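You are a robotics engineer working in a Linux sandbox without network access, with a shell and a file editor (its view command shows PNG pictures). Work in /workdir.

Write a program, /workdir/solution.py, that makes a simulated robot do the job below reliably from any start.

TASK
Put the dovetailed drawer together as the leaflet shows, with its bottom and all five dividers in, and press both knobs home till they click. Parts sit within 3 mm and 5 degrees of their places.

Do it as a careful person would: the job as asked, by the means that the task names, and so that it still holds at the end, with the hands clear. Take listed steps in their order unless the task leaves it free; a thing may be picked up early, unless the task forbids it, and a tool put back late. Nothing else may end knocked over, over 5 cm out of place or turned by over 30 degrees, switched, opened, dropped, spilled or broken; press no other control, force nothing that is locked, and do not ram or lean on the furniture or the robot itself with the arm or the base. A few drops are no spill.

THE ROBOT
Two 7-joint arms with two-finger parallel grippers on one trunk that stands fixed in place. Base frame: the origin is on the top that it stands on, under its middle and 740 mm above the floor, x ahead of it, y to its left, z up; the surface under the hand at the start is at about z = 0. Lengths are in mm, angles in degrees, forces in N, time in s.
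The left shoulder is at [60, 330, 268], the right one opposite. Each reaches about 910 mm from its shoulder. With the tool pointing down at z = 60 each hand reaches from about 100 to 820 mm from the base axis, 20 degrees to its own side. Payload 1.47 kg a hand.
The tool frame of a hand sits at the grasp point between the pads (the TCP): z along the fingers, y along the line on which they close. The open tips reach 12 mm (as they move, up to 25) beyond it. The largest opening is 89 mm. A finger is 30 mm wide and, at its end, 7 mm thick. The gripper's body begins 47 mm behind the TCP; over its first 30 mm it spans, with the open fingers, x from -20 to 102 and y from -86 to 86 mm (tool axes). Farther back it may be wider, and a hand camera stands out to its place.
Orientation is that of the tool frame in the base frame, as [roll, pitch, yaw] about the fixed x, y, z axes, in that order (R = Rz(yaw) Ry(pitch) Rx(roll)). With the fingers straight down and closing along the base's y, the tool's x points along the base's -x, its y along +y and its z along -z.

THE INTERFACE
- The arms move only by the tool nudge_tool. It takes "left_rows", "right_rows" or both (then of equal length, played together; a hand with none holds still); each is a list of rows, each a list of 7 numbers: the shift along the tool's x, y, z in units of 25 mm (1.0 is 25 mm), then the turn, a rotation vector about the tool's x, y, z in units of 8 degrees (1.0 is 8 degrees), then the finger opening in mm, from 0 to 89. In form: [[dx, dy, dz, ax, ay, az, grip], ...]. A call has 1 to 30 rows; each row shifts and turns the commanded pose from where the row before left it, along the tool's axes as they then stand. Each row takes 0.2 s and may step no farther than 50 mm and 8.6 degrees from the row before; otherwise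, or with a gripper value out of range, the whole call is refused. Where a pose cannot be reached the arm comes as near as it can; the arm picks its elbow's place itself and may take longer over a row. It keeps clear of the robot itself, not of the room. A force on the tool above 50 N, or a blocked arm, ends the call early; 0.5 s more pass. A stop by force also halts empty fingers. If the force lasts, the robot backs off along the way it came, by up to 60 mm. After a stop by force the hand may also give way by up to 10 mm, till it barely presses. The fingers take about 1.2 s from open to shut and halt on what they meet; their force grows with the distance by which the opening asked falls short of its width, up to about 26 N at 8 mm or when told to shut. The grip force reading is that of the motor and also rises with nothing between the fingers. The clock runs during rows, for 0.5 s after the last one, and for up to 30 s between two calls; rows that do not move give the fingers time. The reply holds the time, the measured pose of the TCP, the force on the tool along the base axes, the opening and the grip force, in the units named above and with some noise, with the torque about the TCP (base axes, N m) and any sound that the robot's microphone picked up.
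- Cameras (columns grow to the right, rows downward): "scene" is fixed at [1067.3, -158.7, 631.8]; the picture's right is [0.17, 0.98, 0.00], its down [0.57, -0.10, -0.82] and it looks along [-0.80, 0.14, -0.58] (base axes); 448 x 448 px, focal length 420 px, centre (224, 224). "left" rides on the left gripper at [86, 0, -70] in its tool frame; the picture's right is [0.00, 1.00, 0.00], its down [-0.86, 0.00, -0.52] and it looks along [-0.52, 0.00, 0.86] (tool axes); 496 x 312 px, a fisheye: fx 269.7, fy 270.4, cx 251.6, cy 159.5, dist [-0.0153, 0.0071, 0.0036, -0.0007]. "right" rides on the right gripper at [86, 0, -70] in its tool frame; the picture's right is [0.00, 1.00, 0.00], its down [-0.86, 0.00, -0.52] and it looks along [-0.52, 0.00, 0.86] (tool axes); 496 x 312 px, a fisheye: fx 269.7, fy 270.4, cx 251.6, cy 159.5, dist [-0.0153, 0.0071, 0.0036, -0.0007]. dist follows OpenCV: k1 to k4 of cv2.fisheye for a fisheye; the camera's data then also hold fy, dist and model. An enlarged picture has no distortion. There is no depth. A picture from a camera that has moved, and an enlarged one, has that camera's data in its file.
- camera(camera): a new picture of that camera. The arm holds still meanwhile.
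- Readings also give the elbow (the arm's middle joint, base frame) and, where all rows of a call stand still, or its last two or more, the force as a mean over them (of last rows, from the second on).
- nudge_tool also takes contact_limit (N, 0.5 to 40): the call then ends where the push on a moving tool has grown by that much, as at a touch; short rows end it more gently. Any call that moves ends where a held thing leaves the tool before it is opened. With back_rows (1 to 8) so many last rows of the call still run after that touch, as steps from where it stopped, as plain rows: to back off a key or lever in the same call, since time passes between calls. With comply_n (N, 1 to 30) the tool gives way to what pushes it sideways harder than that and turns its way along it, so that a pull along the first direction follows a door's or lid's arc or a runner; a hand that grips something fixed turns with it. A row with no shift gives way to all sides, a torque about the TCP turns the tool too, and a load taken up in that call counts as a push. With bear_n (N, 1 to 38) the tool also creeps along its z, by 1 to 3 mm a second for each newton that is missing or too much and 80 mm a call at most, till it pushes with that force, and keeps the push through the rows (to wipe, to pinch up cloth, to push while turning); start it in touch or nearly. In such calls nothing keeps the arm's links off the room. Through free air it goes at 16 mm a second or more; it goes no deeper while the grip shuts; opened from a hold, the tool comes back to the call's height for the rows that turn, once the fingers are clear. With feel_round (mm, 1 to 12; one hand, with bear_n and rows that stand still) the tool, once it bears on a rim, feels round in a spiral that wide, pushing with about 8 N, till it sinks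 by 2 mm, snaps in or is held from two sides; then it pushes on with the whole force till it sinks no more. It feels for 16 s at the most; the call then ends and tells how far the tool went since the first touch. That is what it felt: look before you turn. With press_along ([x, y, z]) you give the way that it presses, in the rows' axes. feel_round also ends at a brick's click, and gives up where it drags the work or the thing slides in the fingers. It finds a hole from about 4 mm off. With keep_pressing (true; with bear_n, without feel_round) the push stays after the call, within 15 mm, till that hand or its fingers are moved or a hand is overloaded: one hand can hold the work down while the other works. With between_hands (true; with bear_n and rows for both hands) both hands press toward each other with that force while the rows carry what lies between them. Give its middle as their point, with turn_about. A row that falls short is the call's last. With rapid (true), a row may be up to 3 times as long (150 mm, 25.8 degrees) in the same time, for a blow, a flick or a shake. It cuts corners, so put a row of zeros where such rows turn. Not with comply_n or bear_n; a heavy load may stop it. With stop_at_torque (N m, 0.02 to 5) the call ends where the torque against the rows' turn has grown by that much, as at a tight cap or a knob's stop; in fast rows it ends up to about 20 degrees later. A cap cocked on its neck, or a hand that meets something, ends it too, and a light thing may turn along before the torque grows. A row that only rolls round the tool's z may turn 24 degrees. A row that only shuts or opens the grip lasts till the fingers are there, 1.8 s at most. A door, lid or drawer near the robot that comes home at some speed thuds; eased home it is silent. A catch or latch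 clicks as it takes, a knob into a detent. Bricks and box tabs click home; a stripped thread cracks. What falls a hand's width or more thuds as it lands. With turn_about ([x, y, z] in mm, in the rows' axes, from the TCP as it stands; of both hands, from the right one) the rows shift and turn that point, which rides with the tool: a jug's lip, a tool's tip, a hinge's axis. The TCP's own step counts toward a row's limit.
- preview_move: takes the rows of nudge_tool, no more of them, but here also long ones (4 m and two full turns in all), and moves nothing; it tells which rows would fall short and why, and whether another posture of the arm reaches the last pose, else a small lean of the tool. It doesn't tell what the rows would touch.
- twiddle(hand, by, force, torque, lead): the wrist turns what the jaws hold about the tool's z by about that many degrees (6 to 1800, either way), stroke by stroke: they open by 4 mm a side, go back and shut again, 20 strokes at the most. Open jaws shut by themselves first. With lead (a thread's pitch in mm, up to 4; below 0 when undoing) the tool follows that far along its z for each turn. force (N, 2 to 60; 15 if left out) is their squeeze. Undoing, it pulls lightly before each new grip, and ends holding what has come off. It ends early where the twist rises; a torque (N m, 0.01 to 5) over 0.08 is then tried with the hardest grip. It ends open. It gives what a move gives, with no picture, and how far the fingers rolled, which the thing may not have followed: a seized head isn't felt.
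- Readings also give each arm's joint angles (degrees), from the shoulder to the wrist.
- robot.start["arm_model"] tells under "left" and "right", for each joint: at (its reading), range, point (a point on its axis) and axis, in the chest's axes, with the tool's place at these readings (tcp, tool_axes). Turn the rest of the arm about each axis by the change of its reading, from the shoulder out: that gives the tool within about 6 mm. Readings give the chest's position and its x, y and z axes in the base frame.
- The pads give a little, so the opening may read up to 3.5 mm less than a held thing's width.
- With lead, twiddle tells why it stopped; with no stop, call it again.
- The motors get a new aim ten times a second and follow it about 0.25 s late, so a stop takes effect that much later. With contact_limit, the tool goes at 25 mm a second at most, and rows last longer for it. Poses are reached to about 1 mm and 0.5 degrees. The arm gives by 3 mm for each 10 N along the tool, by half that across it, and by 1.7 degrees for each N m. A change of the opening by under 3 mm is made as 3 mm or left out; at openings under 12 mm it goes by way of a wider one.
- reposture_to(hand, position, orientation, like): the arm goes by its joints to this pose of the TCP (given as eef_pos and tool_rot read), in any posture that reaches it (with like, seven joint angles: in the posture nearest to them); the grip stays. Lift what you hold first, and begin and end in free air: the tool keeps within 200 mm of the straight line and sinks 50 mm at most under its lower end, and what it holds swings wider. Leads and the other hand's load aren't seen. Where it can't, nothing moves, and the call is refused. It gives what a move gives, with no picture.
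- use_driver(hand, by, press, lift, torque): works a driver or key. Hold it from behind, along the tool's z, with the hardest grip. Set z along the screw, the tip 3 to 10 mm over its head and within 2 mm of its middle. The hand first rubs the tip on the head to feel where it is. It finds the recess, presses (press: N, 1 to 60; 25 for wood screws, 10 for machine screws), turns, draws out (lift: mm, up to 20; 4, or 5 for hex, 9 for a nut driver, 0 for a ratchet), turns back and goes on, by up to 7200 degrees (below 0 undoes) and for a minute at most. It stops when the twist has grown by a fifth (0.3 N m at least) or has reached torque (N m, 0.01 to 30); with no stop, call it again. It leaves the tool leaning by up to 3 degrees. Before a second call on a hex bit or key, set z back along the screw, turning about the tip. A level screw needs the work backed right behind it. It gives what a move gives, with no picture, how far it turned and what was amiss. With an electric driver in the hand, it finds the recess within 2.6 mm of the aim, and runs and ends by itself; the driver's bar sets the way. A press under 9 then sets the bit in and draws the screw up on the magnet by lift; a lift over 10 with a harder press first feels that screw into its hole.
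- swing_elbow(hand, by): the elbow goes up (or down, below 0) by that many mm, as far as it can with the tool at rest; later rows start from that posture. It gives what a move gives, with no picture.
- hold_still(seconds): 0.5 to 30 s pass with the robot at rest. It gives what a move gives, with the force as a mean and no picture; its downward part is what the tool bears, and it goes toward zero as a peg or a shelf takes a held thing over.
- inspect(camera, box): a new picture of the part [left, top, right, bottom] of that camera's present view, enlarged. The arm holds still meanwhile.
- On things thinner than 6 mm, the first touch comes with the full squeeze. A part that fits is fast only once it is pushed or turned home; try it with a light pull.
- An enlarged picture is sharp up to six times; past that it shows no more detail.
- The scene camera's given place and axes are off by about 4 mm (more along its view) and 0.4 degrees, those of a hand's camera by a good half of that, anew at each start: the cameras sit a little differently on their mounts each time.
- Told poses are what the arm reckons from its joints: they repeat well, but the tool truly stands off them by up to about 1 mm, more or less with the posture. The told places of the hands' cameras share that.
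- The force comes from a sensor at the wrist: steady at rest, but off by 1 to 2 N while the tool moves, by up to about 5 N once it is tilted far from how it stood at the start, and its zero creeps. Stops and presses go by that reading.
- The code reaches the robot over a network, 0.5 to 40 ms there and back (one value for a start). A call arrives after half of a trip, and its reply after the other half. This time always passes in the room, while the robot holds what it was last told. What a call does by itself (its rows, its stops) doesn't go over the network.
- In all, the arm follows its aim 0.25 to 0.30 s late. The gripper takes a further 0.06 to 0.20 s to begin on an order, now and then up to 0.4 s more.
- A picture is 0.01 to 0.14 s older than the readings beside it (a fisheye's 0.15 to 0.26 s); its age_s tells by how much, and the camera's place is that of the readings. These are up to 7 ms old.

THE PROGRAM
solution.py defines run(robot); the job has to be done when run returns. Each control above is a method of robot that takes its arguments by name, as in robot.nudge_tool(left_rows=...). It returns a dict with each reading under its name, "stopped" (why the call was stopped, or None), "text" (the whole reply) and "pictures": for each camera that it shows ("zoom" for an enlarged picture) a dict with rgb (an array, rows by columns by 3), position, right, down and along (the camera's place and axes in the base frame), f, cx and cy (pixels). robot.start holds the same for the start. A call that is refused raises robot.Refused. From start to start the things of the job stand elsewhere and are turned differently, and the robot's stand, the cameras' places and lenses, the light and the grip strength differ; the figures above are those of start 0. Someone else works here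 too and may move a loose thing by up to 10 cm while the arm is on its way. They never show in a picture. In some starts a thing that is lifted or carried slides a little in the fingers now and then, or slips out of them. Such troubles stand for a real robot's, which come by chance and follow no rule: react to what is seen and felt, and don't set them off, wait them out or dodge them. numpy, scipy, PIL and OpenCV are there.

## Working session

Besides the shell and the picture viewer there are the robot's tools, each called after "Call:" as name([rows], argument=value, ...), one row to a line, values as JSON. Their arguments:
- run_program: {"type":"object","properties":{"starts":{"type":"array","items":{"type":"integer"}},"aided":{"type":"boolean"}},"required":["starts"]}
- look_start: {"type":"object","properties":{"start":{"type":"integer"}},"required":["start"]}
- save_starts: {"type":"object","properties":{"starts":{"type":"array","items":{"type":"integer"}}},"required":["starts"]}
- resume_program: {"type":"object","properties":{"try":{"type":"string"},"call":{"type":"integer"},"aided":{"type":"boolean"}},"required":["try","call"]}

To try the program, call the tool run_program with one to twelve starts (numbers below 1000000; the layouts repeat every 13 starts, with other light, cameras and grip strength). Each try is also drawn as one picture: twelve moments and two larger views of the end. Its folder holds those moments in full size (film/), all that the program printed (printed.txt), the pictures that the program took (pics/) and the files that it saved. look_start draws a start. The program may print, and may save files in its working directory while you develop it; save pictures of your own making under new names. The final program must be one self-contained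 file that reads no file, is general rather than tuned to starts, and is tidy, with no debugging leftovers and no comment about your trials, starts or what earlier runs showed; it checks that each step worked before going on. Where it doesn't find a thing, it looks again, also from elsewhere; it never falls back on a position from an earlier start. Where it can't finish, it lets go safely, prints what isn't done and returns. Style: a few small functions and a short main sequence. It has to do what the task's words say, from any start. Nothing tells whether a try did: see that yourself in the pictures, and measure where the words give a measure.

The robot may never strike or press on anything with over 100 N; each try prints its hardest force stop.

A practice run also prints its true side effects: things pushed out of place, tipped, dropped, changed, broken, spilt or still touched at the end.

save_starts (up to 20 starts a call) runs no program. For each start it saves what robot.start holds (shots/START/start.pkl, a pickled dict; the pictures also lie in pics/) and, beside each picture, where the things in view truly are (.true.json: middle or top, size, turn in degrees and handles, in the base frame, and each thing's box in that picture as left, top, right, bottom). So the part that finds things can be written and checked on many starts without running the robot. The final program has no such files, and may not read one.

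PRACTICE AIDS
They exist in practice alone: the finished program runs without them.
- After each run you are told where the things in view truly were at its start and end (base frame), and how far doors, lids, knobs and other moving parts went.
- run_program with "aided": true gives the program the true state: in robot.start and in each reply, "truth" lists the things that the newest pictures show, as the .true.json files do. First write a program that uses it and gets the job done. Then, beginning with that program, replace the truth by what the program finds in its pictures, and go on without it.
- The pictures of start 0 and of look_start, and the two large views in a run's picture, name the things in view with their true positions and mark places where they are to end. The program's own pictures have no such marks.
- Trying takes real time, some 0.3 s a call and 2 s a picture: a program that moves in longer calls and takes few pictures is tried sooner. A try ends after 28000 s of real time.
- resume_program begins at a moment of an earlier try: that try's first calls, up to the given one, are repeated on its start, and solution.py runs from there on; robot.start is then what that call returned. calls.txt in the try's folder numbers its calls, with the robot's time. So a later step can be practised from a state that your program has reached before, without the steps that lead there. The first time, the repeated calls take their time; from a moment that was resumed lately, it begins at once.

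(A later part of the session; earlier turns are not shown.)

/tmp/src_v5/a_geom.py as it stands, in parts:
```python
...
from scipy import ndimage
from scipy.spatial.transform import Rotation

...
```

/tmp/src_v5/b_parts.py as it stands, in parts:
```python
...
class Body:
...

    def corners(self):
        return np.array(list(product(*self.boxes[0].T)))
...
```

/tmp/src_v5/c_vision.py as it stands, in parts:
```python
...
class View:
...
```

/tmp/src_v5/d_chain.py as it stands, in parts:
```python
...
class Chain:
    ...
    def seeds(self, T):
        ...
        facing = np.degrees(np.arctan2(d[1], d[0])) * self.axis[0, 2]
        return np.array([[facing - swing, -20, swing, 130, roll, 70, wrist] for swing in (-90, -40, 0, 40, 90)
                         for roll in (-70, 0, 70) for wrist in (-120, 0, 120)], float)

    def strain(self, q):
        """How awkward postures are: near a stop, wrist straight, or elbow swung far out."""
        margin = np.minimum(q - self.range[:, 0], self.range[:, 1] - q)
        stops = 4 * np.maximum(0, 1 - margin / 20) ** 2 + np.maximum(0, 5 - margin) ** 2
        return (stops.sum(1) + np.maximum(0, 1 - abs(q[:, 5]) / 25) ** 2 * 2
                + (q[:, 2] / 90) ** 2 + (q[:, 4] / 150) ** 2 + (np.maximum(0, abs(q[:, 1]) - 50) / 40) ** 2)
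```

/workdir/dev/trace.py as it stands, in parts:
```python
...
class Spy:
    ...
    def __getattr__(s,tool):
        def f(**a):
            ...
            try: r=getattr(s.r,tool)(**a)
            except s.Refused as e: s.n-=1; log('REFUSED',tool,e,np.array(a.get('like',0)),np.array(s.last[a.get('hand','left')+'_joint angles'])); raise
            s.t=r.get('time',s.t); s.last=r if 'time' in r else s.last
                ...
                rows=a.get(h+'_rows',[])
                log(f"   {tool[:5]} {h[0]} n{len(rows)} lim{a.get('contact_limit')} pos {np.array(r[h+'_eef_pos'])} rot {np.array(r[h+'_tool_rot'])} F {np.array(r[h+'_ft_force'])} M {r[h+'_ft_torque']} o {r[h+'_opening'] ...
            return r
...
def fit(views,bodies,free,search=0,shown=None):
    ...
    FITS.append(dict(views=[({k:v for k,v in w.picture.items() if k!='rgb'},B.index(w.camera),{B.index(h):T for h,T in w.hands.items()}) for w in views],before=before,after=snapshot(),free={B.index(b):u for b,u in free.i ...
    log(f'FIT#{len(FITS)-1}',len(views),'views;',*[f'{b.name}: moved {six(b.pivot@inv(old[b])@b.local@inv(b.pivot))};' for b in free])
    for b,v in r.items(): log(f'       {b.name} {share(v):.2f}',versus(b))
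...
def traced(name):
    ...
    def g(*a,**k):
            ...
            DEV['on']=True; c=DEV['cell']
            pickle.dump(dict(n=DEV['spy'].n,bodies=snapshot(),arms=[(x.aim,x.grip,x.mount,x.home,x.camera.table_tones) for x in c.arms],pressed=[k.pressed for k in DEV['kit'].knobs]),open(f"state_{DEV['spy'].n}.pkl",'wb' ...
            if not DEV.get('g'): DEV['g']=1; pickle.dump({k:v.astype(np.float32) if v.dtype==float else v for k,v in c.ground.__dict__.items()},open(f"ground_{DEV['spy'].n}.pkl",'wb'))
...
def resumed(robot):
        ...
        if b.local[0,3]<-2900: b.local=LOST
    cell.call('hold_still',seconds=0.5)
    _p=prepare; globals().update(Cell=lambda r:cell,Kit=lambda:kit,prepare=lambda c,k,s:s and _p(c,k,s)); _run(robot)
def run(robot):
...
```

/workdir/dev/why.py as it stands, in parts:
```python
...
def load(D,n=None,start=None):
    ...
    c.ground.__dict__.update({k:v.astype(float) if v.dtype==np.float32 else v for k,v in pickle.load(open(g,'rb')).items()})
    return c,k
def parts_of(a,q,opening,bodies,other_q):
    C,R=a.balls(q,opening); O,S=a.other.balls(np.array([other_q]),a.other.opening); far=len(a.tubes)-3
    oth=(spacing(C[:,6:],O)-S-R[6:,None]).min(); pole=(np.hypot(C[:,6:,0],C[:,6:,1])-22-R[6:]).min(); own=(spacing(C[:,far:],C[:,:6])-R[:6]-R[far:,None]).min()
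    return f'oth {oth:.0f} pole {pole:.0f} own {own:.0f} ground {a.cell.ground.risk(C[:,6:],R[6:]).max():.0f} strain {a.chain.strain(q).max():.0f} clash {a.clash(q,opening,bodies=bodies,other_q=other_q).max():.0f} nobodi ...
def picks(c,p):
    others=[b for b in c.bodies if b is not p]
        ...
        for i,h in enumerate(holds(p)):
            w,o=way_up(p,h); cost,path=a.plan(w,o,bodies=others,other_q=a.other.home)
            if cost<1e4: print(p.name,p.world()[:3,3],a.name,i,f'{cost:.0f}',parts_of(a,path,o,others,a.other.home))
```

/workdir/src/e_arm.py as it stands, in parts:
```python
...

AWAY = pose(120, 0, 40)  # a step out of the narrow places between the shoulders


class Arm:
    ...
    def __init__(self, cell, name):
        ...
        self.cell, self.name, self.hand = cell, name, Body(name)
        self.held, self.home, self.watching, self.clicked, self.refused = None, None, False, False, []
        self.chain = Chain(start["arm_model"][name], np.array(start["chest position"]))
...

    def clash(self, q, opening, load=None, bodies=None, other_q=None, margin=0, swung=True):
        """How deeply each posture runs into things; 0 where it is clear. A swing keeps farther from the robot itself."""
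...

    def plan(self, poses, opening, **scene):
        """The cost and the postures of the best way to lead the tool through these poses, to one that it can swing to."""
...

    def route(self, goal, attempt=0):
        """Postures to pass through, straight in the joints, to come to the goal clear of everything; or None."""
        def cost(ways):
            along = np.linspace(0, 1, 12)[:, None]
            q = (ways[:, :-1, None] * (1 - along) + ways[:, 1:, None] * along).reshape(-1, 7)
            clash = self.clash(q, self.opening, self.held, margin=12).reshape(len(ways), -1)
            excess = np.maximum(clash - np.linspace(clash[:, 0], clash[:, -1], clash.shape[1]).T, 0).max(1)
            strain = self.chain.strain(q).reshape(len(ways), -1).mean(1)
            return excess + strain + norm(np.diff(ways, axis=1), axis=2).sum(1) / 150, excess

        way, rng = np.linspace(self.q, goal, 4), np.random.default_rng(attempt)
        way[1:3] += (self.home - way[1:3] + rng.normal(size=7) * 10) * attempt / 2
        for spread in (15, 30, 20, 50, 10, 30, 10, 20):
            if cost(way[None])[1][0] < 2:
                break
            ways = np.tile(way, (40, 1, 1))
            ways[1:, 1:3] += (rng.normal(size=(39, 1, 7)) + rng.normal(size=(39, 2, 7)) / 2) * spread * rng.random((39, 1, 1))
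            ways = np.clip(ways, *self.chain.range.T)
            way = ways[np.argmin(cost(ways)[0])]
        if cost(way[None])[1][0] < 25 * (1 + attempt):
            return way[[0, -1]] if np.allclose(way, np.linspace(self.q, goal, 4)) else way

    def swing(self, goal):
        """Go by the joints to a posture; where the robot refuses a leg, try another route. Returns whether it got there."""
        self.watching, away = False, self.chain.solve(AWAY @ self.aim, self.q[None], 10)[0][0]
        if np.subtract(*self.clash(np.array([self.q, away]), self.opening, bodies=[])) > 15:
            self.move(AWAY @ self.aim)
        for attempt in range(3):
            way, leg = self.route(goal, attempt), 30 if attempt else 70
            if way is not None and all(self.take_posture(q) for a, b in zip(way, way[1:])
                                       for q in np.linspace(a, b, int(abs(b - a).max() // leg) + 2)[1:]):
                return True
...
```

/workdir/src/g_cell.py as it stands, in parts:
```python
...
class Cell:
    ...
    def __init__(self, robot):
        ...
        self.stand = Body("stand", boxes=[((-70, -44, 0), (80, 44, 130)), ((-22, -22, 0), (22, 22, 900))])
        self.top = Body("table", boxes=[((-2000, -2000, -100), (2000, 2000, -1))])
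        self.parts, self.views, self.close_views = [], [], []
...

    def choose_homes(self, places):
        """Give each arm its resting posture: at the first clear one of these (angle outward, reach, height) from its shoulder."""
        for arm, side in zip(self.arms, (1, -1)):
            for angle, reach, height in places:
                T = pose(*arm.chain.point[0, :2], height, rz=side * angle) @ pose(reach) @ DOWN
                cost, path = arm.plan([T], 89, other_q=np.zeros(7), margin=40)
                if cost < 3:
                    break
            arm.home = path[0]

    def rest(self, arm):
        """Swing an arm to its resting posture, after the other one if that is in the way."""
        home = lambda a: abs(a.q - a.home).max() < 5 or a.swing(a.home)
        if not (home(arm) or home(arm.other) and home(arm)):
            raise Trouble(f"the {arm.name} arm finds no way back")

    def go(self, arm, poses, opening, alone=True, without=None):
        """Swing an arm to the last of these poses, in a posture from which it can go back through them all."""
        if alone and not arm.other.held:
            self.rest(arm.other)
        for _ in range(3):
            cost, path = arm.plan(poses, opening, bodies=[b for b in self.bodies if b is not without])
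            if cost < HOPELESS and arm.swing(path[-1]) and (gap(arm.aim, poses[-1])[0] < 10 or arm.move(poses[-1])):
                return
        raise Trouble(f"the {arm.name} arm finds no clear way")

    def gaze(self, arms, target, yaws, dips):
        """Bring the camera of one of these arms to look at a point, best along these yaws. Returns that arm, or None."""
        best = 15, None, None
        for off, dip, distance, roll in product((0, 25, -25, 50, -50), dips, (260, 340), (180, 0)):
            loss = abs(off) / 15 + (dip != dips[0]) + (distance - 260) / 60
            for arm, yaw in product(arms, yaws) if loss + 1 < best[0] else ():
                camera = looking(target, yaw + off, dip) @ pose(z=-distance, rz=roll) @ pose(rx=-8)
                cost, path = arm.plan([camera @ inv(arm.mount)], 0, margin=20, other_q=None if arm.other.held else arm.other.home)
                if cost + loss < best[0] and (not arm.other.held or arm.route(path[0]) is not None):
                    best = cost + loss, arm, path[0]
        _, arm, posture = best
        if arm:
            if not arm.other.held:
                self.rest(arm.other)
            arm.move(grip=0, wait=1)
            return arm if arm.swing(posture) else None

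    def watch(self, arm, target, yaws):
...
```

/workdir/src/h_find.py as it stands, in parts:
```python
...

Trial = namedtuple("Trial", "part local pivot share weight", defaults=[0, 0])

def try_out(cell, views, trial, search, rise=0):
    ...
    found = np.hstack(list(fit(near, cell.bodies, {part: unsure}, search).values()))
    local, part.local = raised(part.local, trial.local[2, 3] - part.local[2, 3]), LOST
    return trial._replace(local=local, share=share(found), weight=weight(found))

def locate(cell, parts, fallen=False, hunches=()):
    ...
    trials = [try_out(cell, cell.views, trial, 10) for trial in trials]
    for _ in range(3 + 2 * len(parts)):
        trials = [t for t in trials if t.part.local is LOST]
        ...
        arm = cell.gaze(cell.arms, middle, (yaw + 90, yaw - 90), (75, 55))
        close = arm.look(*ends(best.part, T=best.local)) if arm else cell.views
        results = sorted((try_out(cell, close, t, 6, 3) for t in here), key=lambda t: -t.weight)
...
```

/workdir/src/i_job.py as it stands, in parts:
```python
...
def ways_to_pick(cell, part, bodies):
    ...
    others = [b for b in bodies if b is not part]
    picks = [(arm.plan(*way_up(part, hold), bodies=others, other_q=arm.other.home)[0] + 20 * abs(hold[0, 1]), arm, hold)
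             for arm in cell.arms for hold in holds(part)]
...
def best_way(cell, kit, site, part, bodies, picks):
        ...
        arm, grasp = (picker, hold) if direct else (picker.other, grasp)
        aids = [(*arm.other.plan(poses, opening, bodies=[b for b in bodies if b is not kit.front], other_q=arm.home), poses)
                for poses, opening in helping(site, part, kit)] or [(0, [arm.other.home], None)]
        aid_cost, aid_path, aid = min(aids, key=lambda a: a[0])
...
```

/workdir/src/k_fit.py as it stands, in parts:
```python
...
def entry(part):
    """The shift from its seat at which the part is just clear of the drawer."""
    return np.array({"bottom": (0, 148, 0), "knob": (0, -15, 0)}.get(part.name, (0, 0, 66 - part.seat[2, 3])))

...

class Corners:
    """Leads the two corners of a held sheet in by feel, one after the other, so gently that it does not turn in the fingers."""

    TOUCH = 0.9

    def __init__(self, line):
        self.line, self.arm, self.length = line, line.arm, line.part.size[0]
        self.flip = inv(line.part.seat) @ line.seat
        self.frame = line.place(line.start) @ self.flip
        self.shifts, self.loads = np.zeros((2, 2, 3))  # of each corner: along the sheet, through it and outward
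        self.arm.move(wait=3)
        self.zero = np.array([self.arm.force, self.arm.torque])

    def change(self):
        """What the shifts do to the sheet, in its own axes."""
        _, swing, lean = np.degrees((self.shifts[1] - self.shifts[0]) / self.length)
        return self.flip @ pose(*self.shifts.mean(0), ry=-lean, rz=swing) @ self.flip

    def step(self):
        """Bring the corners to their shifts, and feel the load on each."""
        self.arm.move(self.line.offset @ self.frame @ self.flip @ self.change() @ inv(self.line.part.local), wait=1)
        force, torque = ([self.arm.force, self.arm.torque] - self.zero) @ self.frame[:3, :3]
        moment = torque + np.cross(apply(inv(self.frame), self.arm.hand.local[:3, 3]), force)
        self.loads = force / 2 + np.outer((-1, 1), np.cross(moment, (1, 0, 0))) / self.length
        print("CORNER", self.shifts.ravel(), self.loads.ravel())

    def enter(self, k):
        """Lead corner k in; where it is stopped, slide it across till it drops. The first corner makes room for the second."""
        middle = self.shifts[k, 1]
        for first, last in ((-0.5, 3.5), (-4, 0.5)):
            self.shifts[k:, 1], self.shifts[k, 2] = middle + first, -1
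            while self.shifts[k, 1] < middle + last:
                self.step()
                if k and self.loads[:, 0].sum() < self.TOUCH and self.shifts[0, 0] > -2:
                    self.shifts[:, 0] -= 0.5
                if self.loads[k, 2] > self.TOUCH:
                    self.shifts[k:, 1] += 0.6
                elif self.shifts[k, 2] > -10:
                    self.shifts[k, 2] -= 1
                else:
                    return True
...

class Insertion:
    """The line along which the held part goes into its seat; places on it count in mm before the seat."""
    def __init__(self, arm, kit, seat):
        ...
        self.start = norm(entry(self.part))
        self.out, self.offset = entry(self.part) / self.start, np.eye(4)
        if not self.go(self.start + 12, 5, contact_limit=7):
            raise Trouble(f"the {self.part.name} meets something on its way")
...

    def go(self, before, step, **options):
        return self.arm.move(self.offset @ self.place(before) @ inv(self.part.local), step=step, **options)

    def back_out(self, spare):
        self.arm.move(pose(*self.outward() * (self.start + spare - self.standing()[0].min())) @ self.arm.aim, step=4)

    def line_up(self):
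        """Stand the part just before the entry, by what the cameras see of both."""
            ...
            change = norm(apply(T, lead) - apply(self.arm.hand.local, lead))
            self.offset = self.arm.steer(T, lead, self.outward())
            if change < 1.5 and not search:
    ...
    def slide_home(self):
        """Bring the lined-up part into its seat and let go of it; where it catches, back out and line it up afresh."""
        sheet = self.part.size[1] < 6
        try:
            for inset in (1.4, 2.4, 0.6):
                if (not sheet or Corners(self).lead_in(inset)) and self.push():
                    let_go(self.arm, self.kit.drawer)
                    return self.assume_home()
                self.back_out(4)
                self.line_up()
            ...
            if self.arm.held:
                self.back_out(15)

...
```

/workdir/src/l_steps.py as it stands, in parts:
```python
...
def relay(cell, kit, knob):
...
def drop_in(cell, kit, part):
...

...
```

```bash
cd /workdir; cat > /tmp/e.py <<'E'
exec(open('/workdir/dev/ed.py').read())
sub('src/a_geom.py','from scipy.spatial.transform','from scipy.sparse.csgraph import dijkstra\nfrom scipy.spatial.transform')
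sub('src/d_chain.py','''near a stop, wrist straight, or elbow swung far out."""''','''near a stop, wrist straight or bent backward, or elbow swung far out."""''')
sub('src/d_chain.py','np.maximum(0, 1 - abs(q[:, 5]) / 25) ** 2 * 2','np.clip(1 - q[:, 5] / 25, 0, 1) ** 2 * 4')
sub('src/d_chain.py','''        return np.array([[facing - swing, -20, swing, 130, roll, 70, wrist] for swing in (-90, -40, 0, 40, 90)
                         for roll in (-70, 0, 70) for wrist in (-120, 0, 120)], float)''','''        return np.array([[facing - swing, -20, swing, 130, roll, 70, wrist] for swing in (-90, -40, 0, 40, 90)
                         for roll in (-70, 0, 70) for wrist in (-120, 0, 120)], float)''')
f='src/e_arm.py'
sub(f,'''AWAY = pose(120, 0, 40)  # a step out of the narrow places between the shoulders
''','''AWAY = pose(120, 0, 40)  # a step out of the narrow places between the shoulders
ASIDE = "aside"  # stands for the posture of an arm that will make way
''')
sub(f,'''        self.held, self.home, self.watching, self.clicked, self.refused = None, None, False, False, []''','''        self.held, self.watching, self.clicked = None, False, False
        self.home, self.homes, self.refused = None, [], []''')
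cut(f,'    def clash(self','    def plan(self','''    def clashes(self, q, opening, load=None, bodies=None, other_q=None, margin=8, swung=True):
        """How badly each posture runs into known things, the robot itself and the unknown. A swing needs more room."""
        centres, radii = self.balls(q, opening, load)
        link = np.r_[self.link, [7] * (len(radii) - len(self.link))]
        folded = (spacing(centres[:, link > 3], centres[:, link < 2]) - radii[link < 2] - radii[link > 3, None]).min((1, 2))
        centres, radii = centres[:, link > 1], radii[link > 1]
        room = np.full(centres.shape[:2], 1e3)
        for body in self.cell.bodies if bodies is None else bodies:
            if body.rides(self.hand) or body is self.other.hand:
                continue
            local = apply(inv(body.world()), centres)
            for low, high in body.boxes:
                out = np.maximum(low - local, local - high)
                room = np.minimum(room, norm(np.maximum(out, 0), axis=2) + np.minimum(out.max(2), 0) - radii)
        count = (self.link == 0).sum() if other_q is ASIDE else None
        theirs, sizes = self.other.balls(np.array([self.other.q if other_q is None or count else other_q]), self.other.opening)
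        apart = (spacing(centres, theirs[:, :count]) - sizes[:count] - radii[:, None]).min((1, 2))
        own = np.min([folded - 5, apart - 14, (norm(centres[..., :2], axis=2) - radii).min(1) - 20], 0)
        return np.array([(np.maximum(margin - room, 0) ** 2 / 25 + np.maximum(2 - room, 0) ** 2).sum(1),
                         np.maximum(30 * swung - own, 0) ** 2 / 4, self.cell.ground.risk(centres, radii + margin - 8)])

    def clash(self, q, opening, **scene):
        return self.clashes(q, opening, **scene).sum(0)

''')
cut(f,'    def route(self','    def swing(self','''    def route(self, goal, attempt=0):
        """Postures to pass through, straight in the joints, to come to the goal clear of everything; or None."""
        rng, ends = np.random.default_rng(attempt), np.array([self.q, goal])
        allowed = self.clashes(ends, self.opening, self.held, margin=30)

        def excess(q):
            nearness = np.maximum(1 - spacing(q[None], ends[None]) / 40, 0)
            return np.maximum(self.clashes(q, self.opening, self.held, margin=30) - (allowed[:, None] * nearness).max(2), 0).sum(0)

        along = lambda a, b: excess(np.linspace(a, b, int(norm(b - a) / 5) + 3)).max()
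        if not attempt and along(*ends) < 1:
            return ends
        spread = rng.normal(size=(300, 7)) * rng.uniform(3, 45, (300, 1))
        nodes = np.vstack([ends, np.clip(rng.dirichlet((0.6, 0.6, 0.3), 300) @ [*ends, self.home] + spread, *self.chain.range.T)])
        price = (excess(nodes) + self.chain.strain(nodes) / 2) * (np.arange(len(nodes)) > 1)
        weights, checked, best = spacing(nodes[None], nodes[None])[0] / 100 + 0.2 + price, {}, (np.inf, None)
        weights[0, 1] += 50 * attempt
        for _ in range(80):
            before, legs = dijkstra(weights, indices=0, return_predecessors=True)[1], [(1, 1)]
            while legs[0][0]:
                legs.insert(0, (before[legs[0][0]], legs[0][0]))
            fresh = [leg for leg in legs[:-1] if leg not in checked]
            for leg in fresh:
                checked[leg] = along(*nodes[list(leg)])
                weights[leg] += checked[leg]
            best = min(best, (sum(checked[leg] for leg in legs[:-1]), nodes[[a for a, _ in legs]]), key=lambda entry: entry[0])
            if not fresh or best[0] < 1:
                break
        return best[1] if best[0] < 40 else None

''')
f='src/g_cell.py'
sub(f,'((-2000, -2000, -100), (2000, 2000, -1))','((-2000, -2000, -100), (2000, 2000, -3))')
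cut(f,'    def choose_homes','    def gaze','''    def choose_homes(self, places):
        """Give each arm its resting postures: the first clear one of these (angle outward, reach, height), and some high ones."""
        high = np.array([(q1, q2, q3, 75, 0, 70, 0) for q1 in range(-150, 180, 60) for q2 in (-20, 15) for q3 in (-90, 0, 90)], float)
        for arm, side in zip(self.arms, (1, -1)):
            for angle, reach, height in places:
                T = pose(*arm.chain.point[0, :2], height, rz=side * angle) @ pose(reach) @ DOWN
                cost, path = arm.plan([T], 89, other_q=ASIDE, margin=48)
                if cost < 3:
                    break
            clear = (arm.clash(high, 89, other_q=ASIDE, margin=48) < 1) & ((side * arm.balls(high, 89)[0][..., 1]).min(1) > 180)
            arm.home, arm.homes = path[0], [path[0], *high[clear]]

    def rest(self, arm):
        """Swing an arm to its resting posture, after the other one if that is in the way."""
        home = lambda a: abs(a.q - a.home).max() < 5 or a.swing(a.home)
        if not (home(arm) or home(arm.other) and home(arm)):
            raise Trouble(f"the {arm.name} arm finds no way back")

    def make_way(self, arm, path, opening):
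        """Rest the other arm where it leaves room for this one's path."""
        idle = arm.other
        hindrance = [arm.clashes(path, opening, bodies=[], other_q=home)[1].max() + (k > 0) + abs(home - idle.q).max() / 400
                     for k, home in enumerate(idle.homes)]
        idle.home = idle.homes[np.argmin(hindrance)]
        self.rest(idle)

    def go(self, arm, poses, opening, alone=True, without=None):
        """Swing an arm to the last of these poses, in a posture from which it can go back through them all."""
        bodies = [b for b in self.bodies if b is not without]
        for _ in range(3):
            cost, path = arm.plan(poses, opening, bodies=bodies, other_q=ASIDE)
            if cost < HOPELESS and alone and not arm.other.held:
                self.make_way(arm, path, opening)
            cost, path = arm.plan(poses, opening, bodies=bodies)
            if cost < HOPELESS and arm.swing(path[-1]):
                if gap(arm.aim, poses[-1])[0] < 10 or arm.move(poses[-1]):
                    return
                arm.refused.append(path[-1])
        raise Trouble(f"the {arm.name} arm finds no clear way")

''')
sub(f,'margin=20, other_q=None if arm.other.held','margin=28, other_q=None if arm.other.held')
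sub(f,'''            return arm if arm.swing(posture) else None
''','''            if arm.swing(posture):
                return arm
            arm.swing(arm.home)
''')
sub('src/i_job.py','bodies=others, other_q=arm.other.home)[0] + 20','bodies=others, other_q=ASIDE)[0] + 20')
sub('src/i_job.py','if b is not kit.front], other_q=arm.home), poses)','if b is not kit.front], other_q=ASIDE), poses)')
sub('src/i_job.py','or [(0, [arm.other.home], None)]','or [(0, [ASIDE], None)]')
sub('src/l_steps.py','37, bodies=bodies, other_q=arm.other.home)[0]','37, bodies=bodies, other_q=ASIDE)[0]')
f='src/h_find.py'
sub(f,'"part local pivot share weight", defaults=[0, 0])','"part local pivot share weight put_off", defaults=[0, 0, False])')
sub(f,'''    local, part.local = raised(part.local, trial.local[2, 3] - part.local[2, 3]), LOST
''','''    middles = [apply(p.world(), p.middle) for p in cell.parts if p.rides(part) and len(p.points)]
    found &= not any(body.holds(middles, 5) for body in cell.parts if not body.rides(part) and len(body.points))
    local, part.local = raised(part.local, trial.local[2, 3] - part.local[2, 3]), LOST
''')
sub('src/b_parts.py','''    def corners(self):''','''    def holds(self, points, margin):
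        """Whether one of these points (base frame) lies in the body."""
        local = apply(inv(self.world()), points)
        return ((local > self.boxes[0, 0] - margin) & (local < self.boxes[0, 1] + margin)).all(1).any()

    def corners(self):''')
sub(f,'''        close = arm.look(''','''        if not arm and not best.put_off:
            trials += [t._replace(share=t.share / 2, put_off=True) for t in here]
            continue
        close = arm.look(''')
sub(f,'range(3 + 2 * len(parts))','range(4 + 2 * len(parts))')
f='src/k_fit.py'
sub(f,'(0, 148, 0)','(0, 150, 0)')
cut(f,'class Corners:','class Insertion:','''class Corners:
    """Leads the two corners of a held sheet in by feel, one after the other, so gently that it does not turn in the fingers."""

    TOUCH = 0.9

    def __init__(self, line):
        self.arm, self.length, self.depth = line.arm, line.part.size[0], 16 if line.part.name == "bottom" else 10
        self.frame = line.place(line.start) @ inv(line.part.seat) @ line.seat
        self.tool = inv(self.frame) @ self.arm.aim
        self.shifts, self.loads = np.zeros((2, 2, 3))  # of each corner: along the sheet, through it and outward
        self.arm.move(wait=3)
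        self.zero = np.array([self.arm.force, self.arm.torque])

    def step(self):
        """Bring the corners to their shifts, and feel the load on each."""
        _, swing, lean = np.degrees((self.shifts[1] - self.shifts[0]) / self.length)
        self.arm.move(self.frame @ pose(*self.shifts.mean(0), ry=-lean, rz=swing) @ self.tool, wait=3)
        force, torque = ([self.arm.force, self.arm.torque] - self.zero) @ self.frame[:3, :3]
        moment = torque + np.cross(apply(inv(self.frame), self.arm.hand.local[:3, 3]), force)
        self.loads = force / 2 + np.outer((-1, 1), np.cross(moment, (1, 0, 0))) / self.length
        print("CORNER", self.shifts.ravel(), self.loads.ravel())

    def enter(self, k):
        """Lead corner k in; where it is stopped, slide it to and fro across, and slowly away from its end, till it drops."""
        middle, across, depth = self.shifts[k, 1], 0.6, self.depth
        for _ in range(36):
            while self.loads[:, 2].sum() < self.TOUCH:
                if self.shifts[k, 2] <= -depth:
                    return True
                self.shifts[k, 2] -= 1
                self.step()
            depth = max(depth, 4 - self.shifts[k, 2])
            if depth > self.depth + 8:
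                break
            if (self.shifts[k, 1] - middle) * np.sign(across) > 3.5 or self.loads[k, 1] * np.sign(across) < -1.3:
                across = -across
            self.shifts[k:, 1] += across
            self.shifts[:, 0] += -0.06 if k else 0.1
            self.shifts[k, 2] += 0.5 * (self.loads[:, 2].sum() > 2)
            self.step()
        return False

    def lead_in(self, inset):
        """Returns whether both corners are in. The first one comes from the inside, and then makes room for the second."""
        self.shifts[:, 0] = inset
        if not self.enter(0):
            return False
        while self.loads[:, 0].sum() < self.TOUCH and self.shifts[0, 0] > -self.depth / 5:
            self.shifts[:, 0] -= 0.6
            self.step()
        if not self.enter(1):
            return False
        self.shifts[:, 2] = self.shifts[:, 2].min()
        for _ in range(4):
            self.shifts[:, 0] += np.clip(0.3 * self.loads[:, 0].sum() - 0.3 * self.shifts[0, 0], -0.7, 0.7)
            self.shifts[:, 1] += 0.4 * self.loads[:, 1]
            self.step()
        return True


''')
sub(f,'''        self.out, self.offset = entry(self.part) / self.start, np.eye(4)
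        if not self.go(self.start + 12, 5, contact_limit=7):''','''        self.out = entry(self.part) / self.start
        if not arm.move(self.place(self.start + 12) @ inv(self.part.local), step=5, contact_limit=7):''')
cut(f,'    def go(self, before','    def line_up','''    def go(self, before, step, **options):
        """Move straight along the line, till the part's foremost corner is so far before its seat."""
        return self.arm.move(pose(*self.outward() * (before - self.standing()[0].min())) @ self.arm.aim, step=step, **options)

''')
sub(f,'self.offset = self.arm.steer(','self.arm.steer(')
sub(f,'''            for inset in (1.4, 2.4, 0.6):
                if (not sheet or Corners(self).lead_in(inset)) and self.push():''','''            for change in (0, -1, 1):
                if (not inset or Corners(self).lead_in(inset + change)) and self.push():''')
sub(f,'''        sheet = self.part.size[1] < 6
''','''        inset = {"bottom": 2.2, "long divider": 0.7, "short divider": 1.5}.get(self.part.name)
''')
sub(f,'self.back_out(4)','self.go(self.start + 4, 4)')
sub(f,'self.back_out(15)','self.go(self.start + 15, 4)')
sub('src/l_steps.py','''        line.slide_home()
        line.make_sure()
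    bottom.local''','''        line.slide_home()
        arm.move(arm.aim @ pose(z=-45), step=10)
    bottom.local''')
sub('dev/trace.py','''pos {np.array(r[h+'_eef_pos'])} rot''','''pos {np.array(r[h+'_eef_pos'])} rot''')
sub('dev/trace.py','''o {r[h+'_opening']}",''','''o {r[h+'_opening']} q {np.array(r[h+'_joint angles']).round().astype(int)}",''')
sub('dev/trace.py','''np.array(s.last[a.get('hand','left')+'_joint angles'])); raise''','''np.array(s.last[a.get('hand','left')+'_joint angles']),a.get('hand'),np.array(s.last[('right' if a.get('hand')=='left' else 'left')+'_joint angles'])); raise''')
sub('dev/trace.py','''    log(f'FIT#{len(FITS)-1}',''','''    if len(free)==1 and list(free.values())[0]==(3,1,3,0.3,3,0.3): FITS.pop(); return r
    log(f'FIT#{len(FITS)-1}',''')
sub('dev/trace.py','x.mount,x.home,x.camera.table_tones) for x in c.arms],','x.mount,x.home,x.camera.table_tones) for x in c.arms],q=[x.q for x in c.arms],')
sub('dev/trace.py','''    cell.call('hold_still',seconds=0.5)
''','''    cell.call('hold_still',seconds=0.5); cell.choose_homes([(70, 290, 400), (45, 290, 400), (45, 220, 450), (25, 220, 450), (0, 220, 450), (0, 290, 400)])
''')
sub('dev/fl.py',"t=re.sub(r' M \\[.*?\\]','',t)","t=re.sub(r' M \\[.*?\\]','',t); t=t if sys.argv[4]=='q' else re.sub(r' q \\[.*?\\]','',t)")
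cut('dev/why.py','def parts_of','def picks','''def parts_of(a,q,opening,bodies,other_q):
    return f'things/self/ground {a.clashes(q,opening,bodies=bodies,other_q=other_q,swung=False).max(1)} swung {a.clashes(q[-1:],opening,bodies=bodies,other_q=other_q)[1]} strain {a.chain.strain(q).max():.0f} q {q[0]}'
''')
sub('dev/why.py','bodies=others,other_q=a.other.home)','bodies=others,other_q=ASIDE)'); sub('dev/why.py','parts_of(a,path,o,others,a.other.home)','parts_of(a,path,o,others,ASIDE)')
sub('dev/why.py','''    return c,k''','''    for a,q in zip(c.arms,S.get('q',())): a.q=q
    c.choose_homes([(70, 290, 400), (45, 290, 400), (45, 220, 450), (25, 220, 450), (0, 220, 450), (0, 290, 400)])
    return c,k''')
E
python3 /tmp/e.py; cat dev/smoke.py dev/fake.py
```

```text
"""smoke.py start: runs the built solution against a kinematic stand-in, with the stock taken from the cache"""
import os,sys; os.environ['OPENBLAS_NUM_THREADS']='1'
S=int(sys.argv[1]); os.makedirs(f'/tmp/smoke{S}',exist_ok=True); os.chdir(f'/tmp/smoke{S}')
import pickle
exec(compile(open('/workdir/solution.py').read(),'/workdir/solution.py','exec'))
exec(open('/workdir/dev/fake.py').read())
import glob; D=f'/workdir/runs/014_start{S}' if S<39 else sorted(d for d in glob.glob(f'/workdir/runs/*_start{S}') if os.path.exists(d+'/ground.pkl'))[0]; st=pickle.load(open(D+'/start.pkl','rb'))
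class F(Fake):
    def nudge_tool(s,left_rows=None,right_rows=None,**k):
        c=DEV['cell']; s.r['stopped']=None; s.r['text']=''; s.r['heard']=''
        for arm,rows in zip(c.arms,(left_rows,right_rows)):
            if not rows: continue
            if k.get('contact_limit')==3 and len(rows)>10:
                rows=rows[:-9]; s.r['stopped']='touch'
            if k.get('contact_limit',0)>20: s.r['heard']='snap'; s.r['stopped']='touch'; rows=rows[:-12]
            Fake.nudge_tool(s,**{arm.name+'_rows':rows})
            T=pose(*s.r[arm.name+'_eef_pos'],*s.r[arm.name+'_tool_rot']); tip=apply(T,(0,0,20))
            for p in c.parts:
                if p.name!='rack' and any(((apply(inv(p.world()),tip)>lo-5)&(apply(inv(p.world()),tip)<hi+5)).all() for lo,hi in p.boxes): s.r[arm.name+'_opening']=max(rows[-1][6],span(p,inv(p.world())@T))
            if arm.held: s.r[arm.name+'_opening']=max(rows[-1][6],span(arm.held,inv(arm.held.local)) if arm.held.size else 18)
        return s.r
    def hold_still(s,seconds): s.r['stopped']=None; return s.r
    def reposture_to(s,**k): s.r['stopped']=None; return Fake.reposture_to(s,**k)
    def camera(s,camera):
        a=[a for a in DEV['cell'].arms if a.name==camera][0]; T=a.hand.local@a.mount
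        p=dict(s.start['pictures'][camera],position=T[:3,3],right=T[:3,0],down=T[:3,1],along=T[:3,2]); return dict(pictures={camera:p,'zoom':p})
    def inspect(s,camera,box): return s.camera(camera)
def take_stock(c,kit):
    A={a.name:a for a in c.arms}; c.parts=kit.parts
    if S<39:
        c.views=[View(p,A[h].camera,{A[n].hand:T for n,T in H.items()}) for p,h,H in pickle.load(open(D+'/views.pkl','rb'))]
        for v in c.views: v.prepare([c.stand]+[a.hand for a in c.arms],[(p[:3],p[3]) for a in c.arms for p in a.tubes[:4]])
        for p,T in zip(kit.parts+[a.camera for a in c.arms],pickle.load(open(f'/tmp/stock_014_{S}.pkl','rb'))):
            if p is not kit.bottom: p.local=T
        c.ground=Ground(c.room,c.views,kit.parts)
    else:
        Z=pickle.load(open(min(glob.glob(D+'/state_*.pkl'),key=lambda f:int(f.split('_')[-1][:-4])),'rb'))
        for b,(T,p,pv,bx) in zip(kit.parts,Z['bodies']): b.local,b.pivot=T,pv
        c.ground.__dict__.update({k:v.astype(float) if v.dtype==np.float32 else v for k,v in pickle.load(open(D+'/ground.pkl','rb')).items()})
    c.choose_homes([(70, 290, 400), (45, 290, 400), (45, 220, 450), (25, 220, 450), (0, 220, 450), (0, 290, 400)])
    builtins.print('homes',*[a.chain.links(a.home[None])[0,7,:2,3].round() for a in c.arms],end=' ')
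    for a in c.arms: c.robot.r.set(a.name,a.home); a.read(c.robot.r.r); a.aim=a.hand.local
def _fit(views,bodies,free,search=0,shown=None): return {b:np.ones(50,bool) for b in (shown or [b for b in bodies if any(b.rides(f) for f in free) and len(b.points)])}
_bw=best_way
def best_way(cell,kit,site,part,bodies,picks):
    w=_bw(cell,kit,site,part,bodies,picks)
    if DEV.get('on') and DEV.get('site'): builtins.print(f'{part.name[:9]}:{w.cost:.0f}{w.picker.name[0] if w.arm else ""}{w.arm.name[0] if w.arm else ""}',end=' ')
    return w
_cs=choose_site
def choose_site(*a): DEV['site']=0; r=_cs(*a); DEV['site']=1; return r
DEV['max']=0
_w=_Cell.watch
def watch(s,arm,*a): _w(s,arm,*a); builtins.print('' if arm.other.watching else 'NOWATCH',end='')
_Cell.watch=watch
import time; t0=time.time()
run(F(st)); builtins.print(S,'site',six(DEV['kit'].drawer.world()),f'{time.time()-t0:.0f}s'); os.system('grep -q too.many log.txt || grep -A30 Traceback log.txt | tail -8')
"""kinematic stand-in for the robot, to test planning offline"""
class Fake:
    class Refused(Exception): pass
    def __init__(s,start):
        s.start=start; s.r=dict(start); s.r['stopped']=None; s.r['text']=''; s.n=0
        s.ch={h:Chain(start['arm_model'][h],np.array(start['chest position'])) for h in('left','right')}
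    def set(s,h,q):
        T=s.ch[h].links(np.array([q]))[0,7]; s.r[h+'_joint angles']=q; s.r[h+'_eef_pos']=T[:3,3]; s.r[h+'_tool_rot']=six(T)[3:]
    def hold_still(s,seconds): return s.r
    def reposture_to(s,hand,position,orientation,like): s.set(hand,like); s.n+=1; return s.r
    def nudge_tool(s,left_rows=None,right_rows=None,**k):
        for h,rows in(('left',left_rows),('right',right_rows)):
            if not rows: continue
            q=np.array([s.r[h+'_joint angles']]); T=s.ch[h].links(q)[0,7]
            for r in rows:
                S=pose(*(np.array(r[:3])*25)); S[:3,:3]=Rotation.from_rotvec(np.array(r[3:6])*8,degrees=True).as_matrix(); T=T@S
                q,ok=s.ch[h].solve(T,q,6)
            s.set(h,q[0]); s.r[h+'_opening']=rows[-1][6]
        return s.r
    def camera(s,camera): return s.start
```

```bash
cd /workdir; python3 build.py trace; wc -l src/*.py solution.py; ls; ls dev; cat src/a_geom.py src/b_parts.py
```

```text
    66 src/a_geom.py
   146 src/b_parts.py
   218 src/c_vision.py
    61 src/d_chain.py
   230 src/e_arm.py
    53 src/f_ground.py
   122 src/g_cell.py
   136 src/h_find.py
   200 src/i_job.py
   116 src/j_hands.py
   211 src/k_fit.py
   253 src/l_steps.py
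  1896 solution.py
  3708 total
build.py
dev
mont.py
pics
runs
shots
show.py
solution.py
src
start0
co.py
dbg.py
e1.py
e2.py
e3.py
e4.py
e5.py
e6.py
e7.py
e8.py
ed.py
fake.py
fl.py
h1.py
kin.py
kin0.py
lg.sh
lib0.py
load.py
ref.py
rf.py
selftest.py
smoke.py
stock.py
stock2.py
sv.py
t1.py
t2.py
t3.py
t4.py
t5.py
t6.py
trace.py
truth.py
v1.py
v2.py
v3.py
v4.py
v5.py
v6.py
why.py
x1.py
x2.py
x3.py
x4.py
x5.py
x6.py
from collections import namedtuple
from contextlib import contextmanager
from itertools import product

import cv2
import numpy as np
from scipy import ndimage
from scipy.sparse.csgraph import dijkstra
from scipy.spatial.transform import Rotation

inv = np.linalg.inv
norm = np.linalg.norm


class Trouble(Exception):
    """A step did not work."""


# ---------------------------------------------------------------- poses (4 x 4, mm and degrees)

def pose(x=0.0, y=0.0, z=0.0, rx=0.0, ry=0.0, rz=0.0):
    T = np.eye(4)
    T[:3, :3] = Rotation.from_euler("xyz", [rx, ry, rz], degrees=True).as_matrix()
    T[:3, 3] = x, y, z
    return T


def apply(T, points):
    return np.asarray(points, float) @ T[:3, :3].T + T[:3, 3]


def raised(T, height):
    return pose(z=height) @ T


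def turn_of(R):
    return Rotation.from_matrix(R).as_rotvec()


def yaw_of(T):
    return np.degrees(np.arctan2(T[1, 0], T[0, 0]))


def angles_of(T):
    pitch = np.degrees(np.arctan2(-T[2, 0], np.hypot(T[0, 0], T[1, 0])))
    rest = inv(pose(ry=pitch, rz=yaw_of(T))) @ T
    return [float(angle) for angle in (np.degrees(np.arctan2(rest[2, 1], rest[1, 1])), pitch, yaw_of(T))]


def gap(A, B):
    """Distance and angle between two poses."""
    return norm(A[:3, 3] - B[:3, 3]), np.degrees(norm(turn_of(A[:3, :3].T @ B[:3, :3])))


def between(A, B, step, turn):
    """Poses from A (left out) to B, no farther apart than step and turn."""
    distance, angle = gap(A, B)
    n, spin = max(1, int(np.ceil(max(distance / step, angle / turn)))), turn_of(A[:3, :3].T @ B[:3, :3])
    poses = np.linspace(A, B, n + 1)
    poses[:, :3, :3] = A[:3, :3] @ Rotation.from_rotvec(np.linspace(0 * spin, spin, n + 1)).as_matrix()
    return list(poses[1:])


DOWN = pose(ry=180)  # the tool pointing down, its camera looking along x


# ---------------------------------------------------------------- the parts
# A board has x along it, y through it and z up, from the middle of its lower edge.

class Body:
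    """A rigid thing: edges to see it by, boxes that it fills, and its pose on a parent body."""

    def __init__(self, name, size=None, edges=(), boxes=(), local=None, parent=None):
        self.name, self.size, self.parent = name, size, parent
        self.local = np.eye(4) if local is None else local
        self.pivot = np.eye(4)  # its pose in the axes in which it is likely to shift and turn
        self.middle = np.array([0, 0, size[2] / 2 if size else 0])
        self.boxes = np.reshape(boxes, (-1, 2, 3)).astype(float)
        self.points, self.tangents = np.zeros((0, 3)), np.zeros((0, 3))
        for a, b in np.array(edges, float):
            n = int(norm(b - a) / (5 if norm(b - a) > 20 else 1.7))
            self.points = np.vstack([self.points, a + (np.arange(n)[:, None] + 1) / (n + 1) * (b - a)])
            self.tangents = np.vstack([self.tangents, np.tile((b - a) / norm(b - a), (n, 1))])

    def world(self, fixed=()):
        T = fixed[self] if self in fixed else self.local
        return T if self.parent is None else self.parent.world(fixed) @ T

    def attach(self, parent):
        """Ride on another body from now on, without moving."""
        self.local = self.world() if parent is None else inv(parent.world()) @ self.world()
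        self.parent = parent

    def rides(self, other):
        return self is other or self.parent is not None and self.parent.rides(other)

    def holds(self, points, margin):
        """Whether one of these points (base frame) lies in the body."""
        local = apply(inv(self.world()), points)
        return ((local > self.boxes[0, 0] - margin) & (local < self.boxes[0, 1] + margin)).all(1).any()

    def corners(self):
        return np.array(list(product(*self.boxes[0].T)))

    def outline(self, eye):
        return self.points, self.tangents


class Knob(Body):
    """A turned knob: x along its axis toward the peg, from the middle of the head's band."""

    PROFILE = np.array([(-7.5, 4), (-6.3, 8.5), (-3.6, 12.4), (3.4, 12.4), (9.6, 7.1), (12, 7), (15.2, 8.4), (17.5, 8.4),
                        (17.5, 4.85), (27.5, 4.85), (29.5, 3.6)])
    LYING = pose(z=12.9, ry=15.5)

    def __init__(self):
        super().__init__("knob", (59, 25, 25), boxes=[((-5, -8, -8), (4, 8, 8)), ((4, -3, -3), (29, 3, 3))])
        self.pivot, self.middle, self.pressed = self.LYING, np.zeros(3), False
        self.points = np.repeat([(-4.0, 0, 0), (12, 0, 0), (27, 0, 0)], 7, axis=0)

    def outline(self, eye):
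        """The silhouette as it appears from the eye: of its cones and rims, the points whose rays only graze it."""
        ring = lambda x, r, angle: np.stack(np.broadcast_arrays(x, r * np.cos(angle), r * np.sin(angle)), -1).reshape(-1, 3)
        a, b = self.PROFILE[:-1], self.PROFILE[1:]
        along, radius = np.vstack([a + s * (b - a) for s in (0.2, 0.5, 0.8)]).T
        dx, dr = np.tile((b - a) / norm(b - a, axis=1)[:, None], (3, 1)).T
        lean = (radius * dx + dr * (eye[0] - along)) / (np.hypot(*eye[1:]) * dx + 1e-9)
        angle = np.arctan2(eye[2], eye[1]) + np.outer([1, -1], np.arccos(np.clip(lean, -1, 1)))
        around = np.linspace(0, 2 * np.pi, 36, endpoint=False)[:, None]
        points = np.vstack([ring(along, radius, angle), ring(*self.PROFILE.T, around)])
        tangents = np.vstack([ring(dx, dr, angle), ring(0, np.ones(len(self.PROFILE)), around + np.pi / 2)])
        rays = points[:, None] + np.arange(-35, 35, 0.5)[:, None] * ((points - eye) / norm(points - eye, axis=1)[:, None])[:, None]
        depth = np.interp(rays[..., 0], *self.PROFILE.T, left=0, right=0) - norm(rays[..., 1:], axis=2)
        keep = depth.max(1) < 0.06
        return points[keep], tangents[keep]


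def loop(points):
    return list(zip(points, points[1:] + points[:1]))


def loft(*levels):
    """The edges of a solid that passes through these (z, outline) levels."""
    rings = [[(x, y, z) for x, y in outline] for z, outline in levels]
    return [edge for ring in rings for edge in loop(ring)] + [edge for a, b in zip(rings, rings[1:]) for edge in zip(a, b)]


def oblong(x, y):
    return [(-x, y), (x, y), (x, -y), (-x, -y)]


def tail(shoulder, end, neck, width):
    return [(shoulder, -neck / 2), (end, -width / 2), (end, width / 2), (shoulder, neck / 2)]


def notch(middle, face, mouth, root, depth):
    """A cut into a face, going toward +x."""
    floor = face - np.sign(face) * depth
    return [(middle - mouth / 2, face), (middle - root / 2, floor), (middle + root / 2, floor), (middle + mouth / 2, face)]


def make_front():
    sockets = notch(-SIDE_X, 9, 8, 11.8, 8.2) + notch(SIDE_X, 9, 8, 11.8, 8.2)
    outline = [(-116, 9)] + sockets + [(116, 9), (116, -9), (-116, -9)]
    holes = [edge for x in (-HOLE_X, HOLE_X) for edge in
             loop([(x + 5.4 * np.cos(a), -9, HOLE_Z + 5.4 * np.sin(a)) for a in np.arange(8) * np.pi / 4])]
    return Body("front", (232, 18, 62), loft((0, outline), (62, outline)) + holes, [((-116, -9, 0), (116, 9, 62))])


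def make_side(name, inner):
    """The tail points to -x; inner is the sign of y on the face with the slots and the groove."""
    y, root = 7 * inner, inner
    cuts = sum((notch(s - SIDE_Y, y, 5.6, 5.6, 3.3) for s in LONG_Y), []) + notch(BACK_Y - SIDE_Y, y, 7.5, 10.3, 6.2)
    outline, full = [(-68, y)] + cuts + [(76, y), (76, -y), (-68, -y)], tail(-68, -76, 7.6, 11.5)
    groove = [(76, y, 7.1), (76, root, 7.1), (76, root, 12.8), (76, y, 12.8), (-68, y, 12.8), (-68, y, 7.1)]
    edges = loft((0, outline), (62, outline)) + loop(groove) + loft((0, tail(-68, -74, 4.6, 7.6)), (8, full), (62, full))
    return Body(name, (152, 14, 62), edges, [((-68, -7, 0), (76, 7, 62)), ((-75.5, -4.5, 5), (-67, 4.5, 62))])


def make_back():
    edges = loft((0, oblong(89.5, 4.7)), (1.3, oblong(90.8, 6)), (48.7, oblong(90.8, 6)), (50, oblong(89.5, 4.7)))
    for s in (-1, 1):
        thin, full = tail(90.8 * s, 94.5 * s, 4, 5.6), tail(90.8 * s, 96.5 * s, 7, 9.8)
        edges += loft((0, thin), (5, full), (45, full), (50, thin))
    return Body("back", (193, 12, 50), edges, [((-90.8, -6, 1), (90.8, 6, 49)), ((-96.5, -4.3, 5), (96.5, 4.3, 45))])


def make_sheet(name, length, height, slots=(), slot_z=0):
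    """A 5 mm board with a bevelled lower edge, and 20 mm slots that open at slot_z."""
    x = length / 2
    edges = loft((0, oblong(x - 1.1, 1.4)), (1.1, oblong(x, 2.5)), (height, oblong(x, 2.5)))
    for wall in [s + d for s in slots for d in (-2.85, 2.85)]:
        edges += loop([(wall, -2.5, slot_z), (wall, 2.5, slot_z), (wall, 2.5, 20), (wall, -2.5, 20)])
    return Body(name, (length, 5, height), edges, [((-x, -2.5, 0.6), (x, 2.5, height))])


def make_rack():
    """The rack, with y toward its far end, and the sheets that stand in it: the bottom, bevel up, then the dividers."""
    rack = Body("rack", (92, 216, 26), boxes=[((-46, -108, 0), (46, 108, 26))])
    sheets = [make_sheet("bottom", 193, 143)] + [make_sheet("long divider", 188, 40, SHORT_X, 40) for _ in LONG_Y]
    sheets += [make_sheet("short divider", 117, 40, np.subtract(LONG_Y, np.mean(LONG_Y)), 0) for _ in SHORT_X]
    sheets[0].pivot = pose(z=143, rx=180)
    for k, sheet in enumerate(sheets):
        sheet.parent, sheet.local = rack, pose(0, 90 - 36 * k, 12) @ sheet.pivot
    return rack, sheets


# The drawer has x along its front, y to the rear and z up, from the foot of the front's inner face.
SIDE_X, SIDE_Y, BACK_Y, HOLE_X, HOLE_Z = 98, 68, 124, 48, 35
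LONG_Y, SHORT_X = (39.3, 78.7), (-45.5, 0, 45.5)
```

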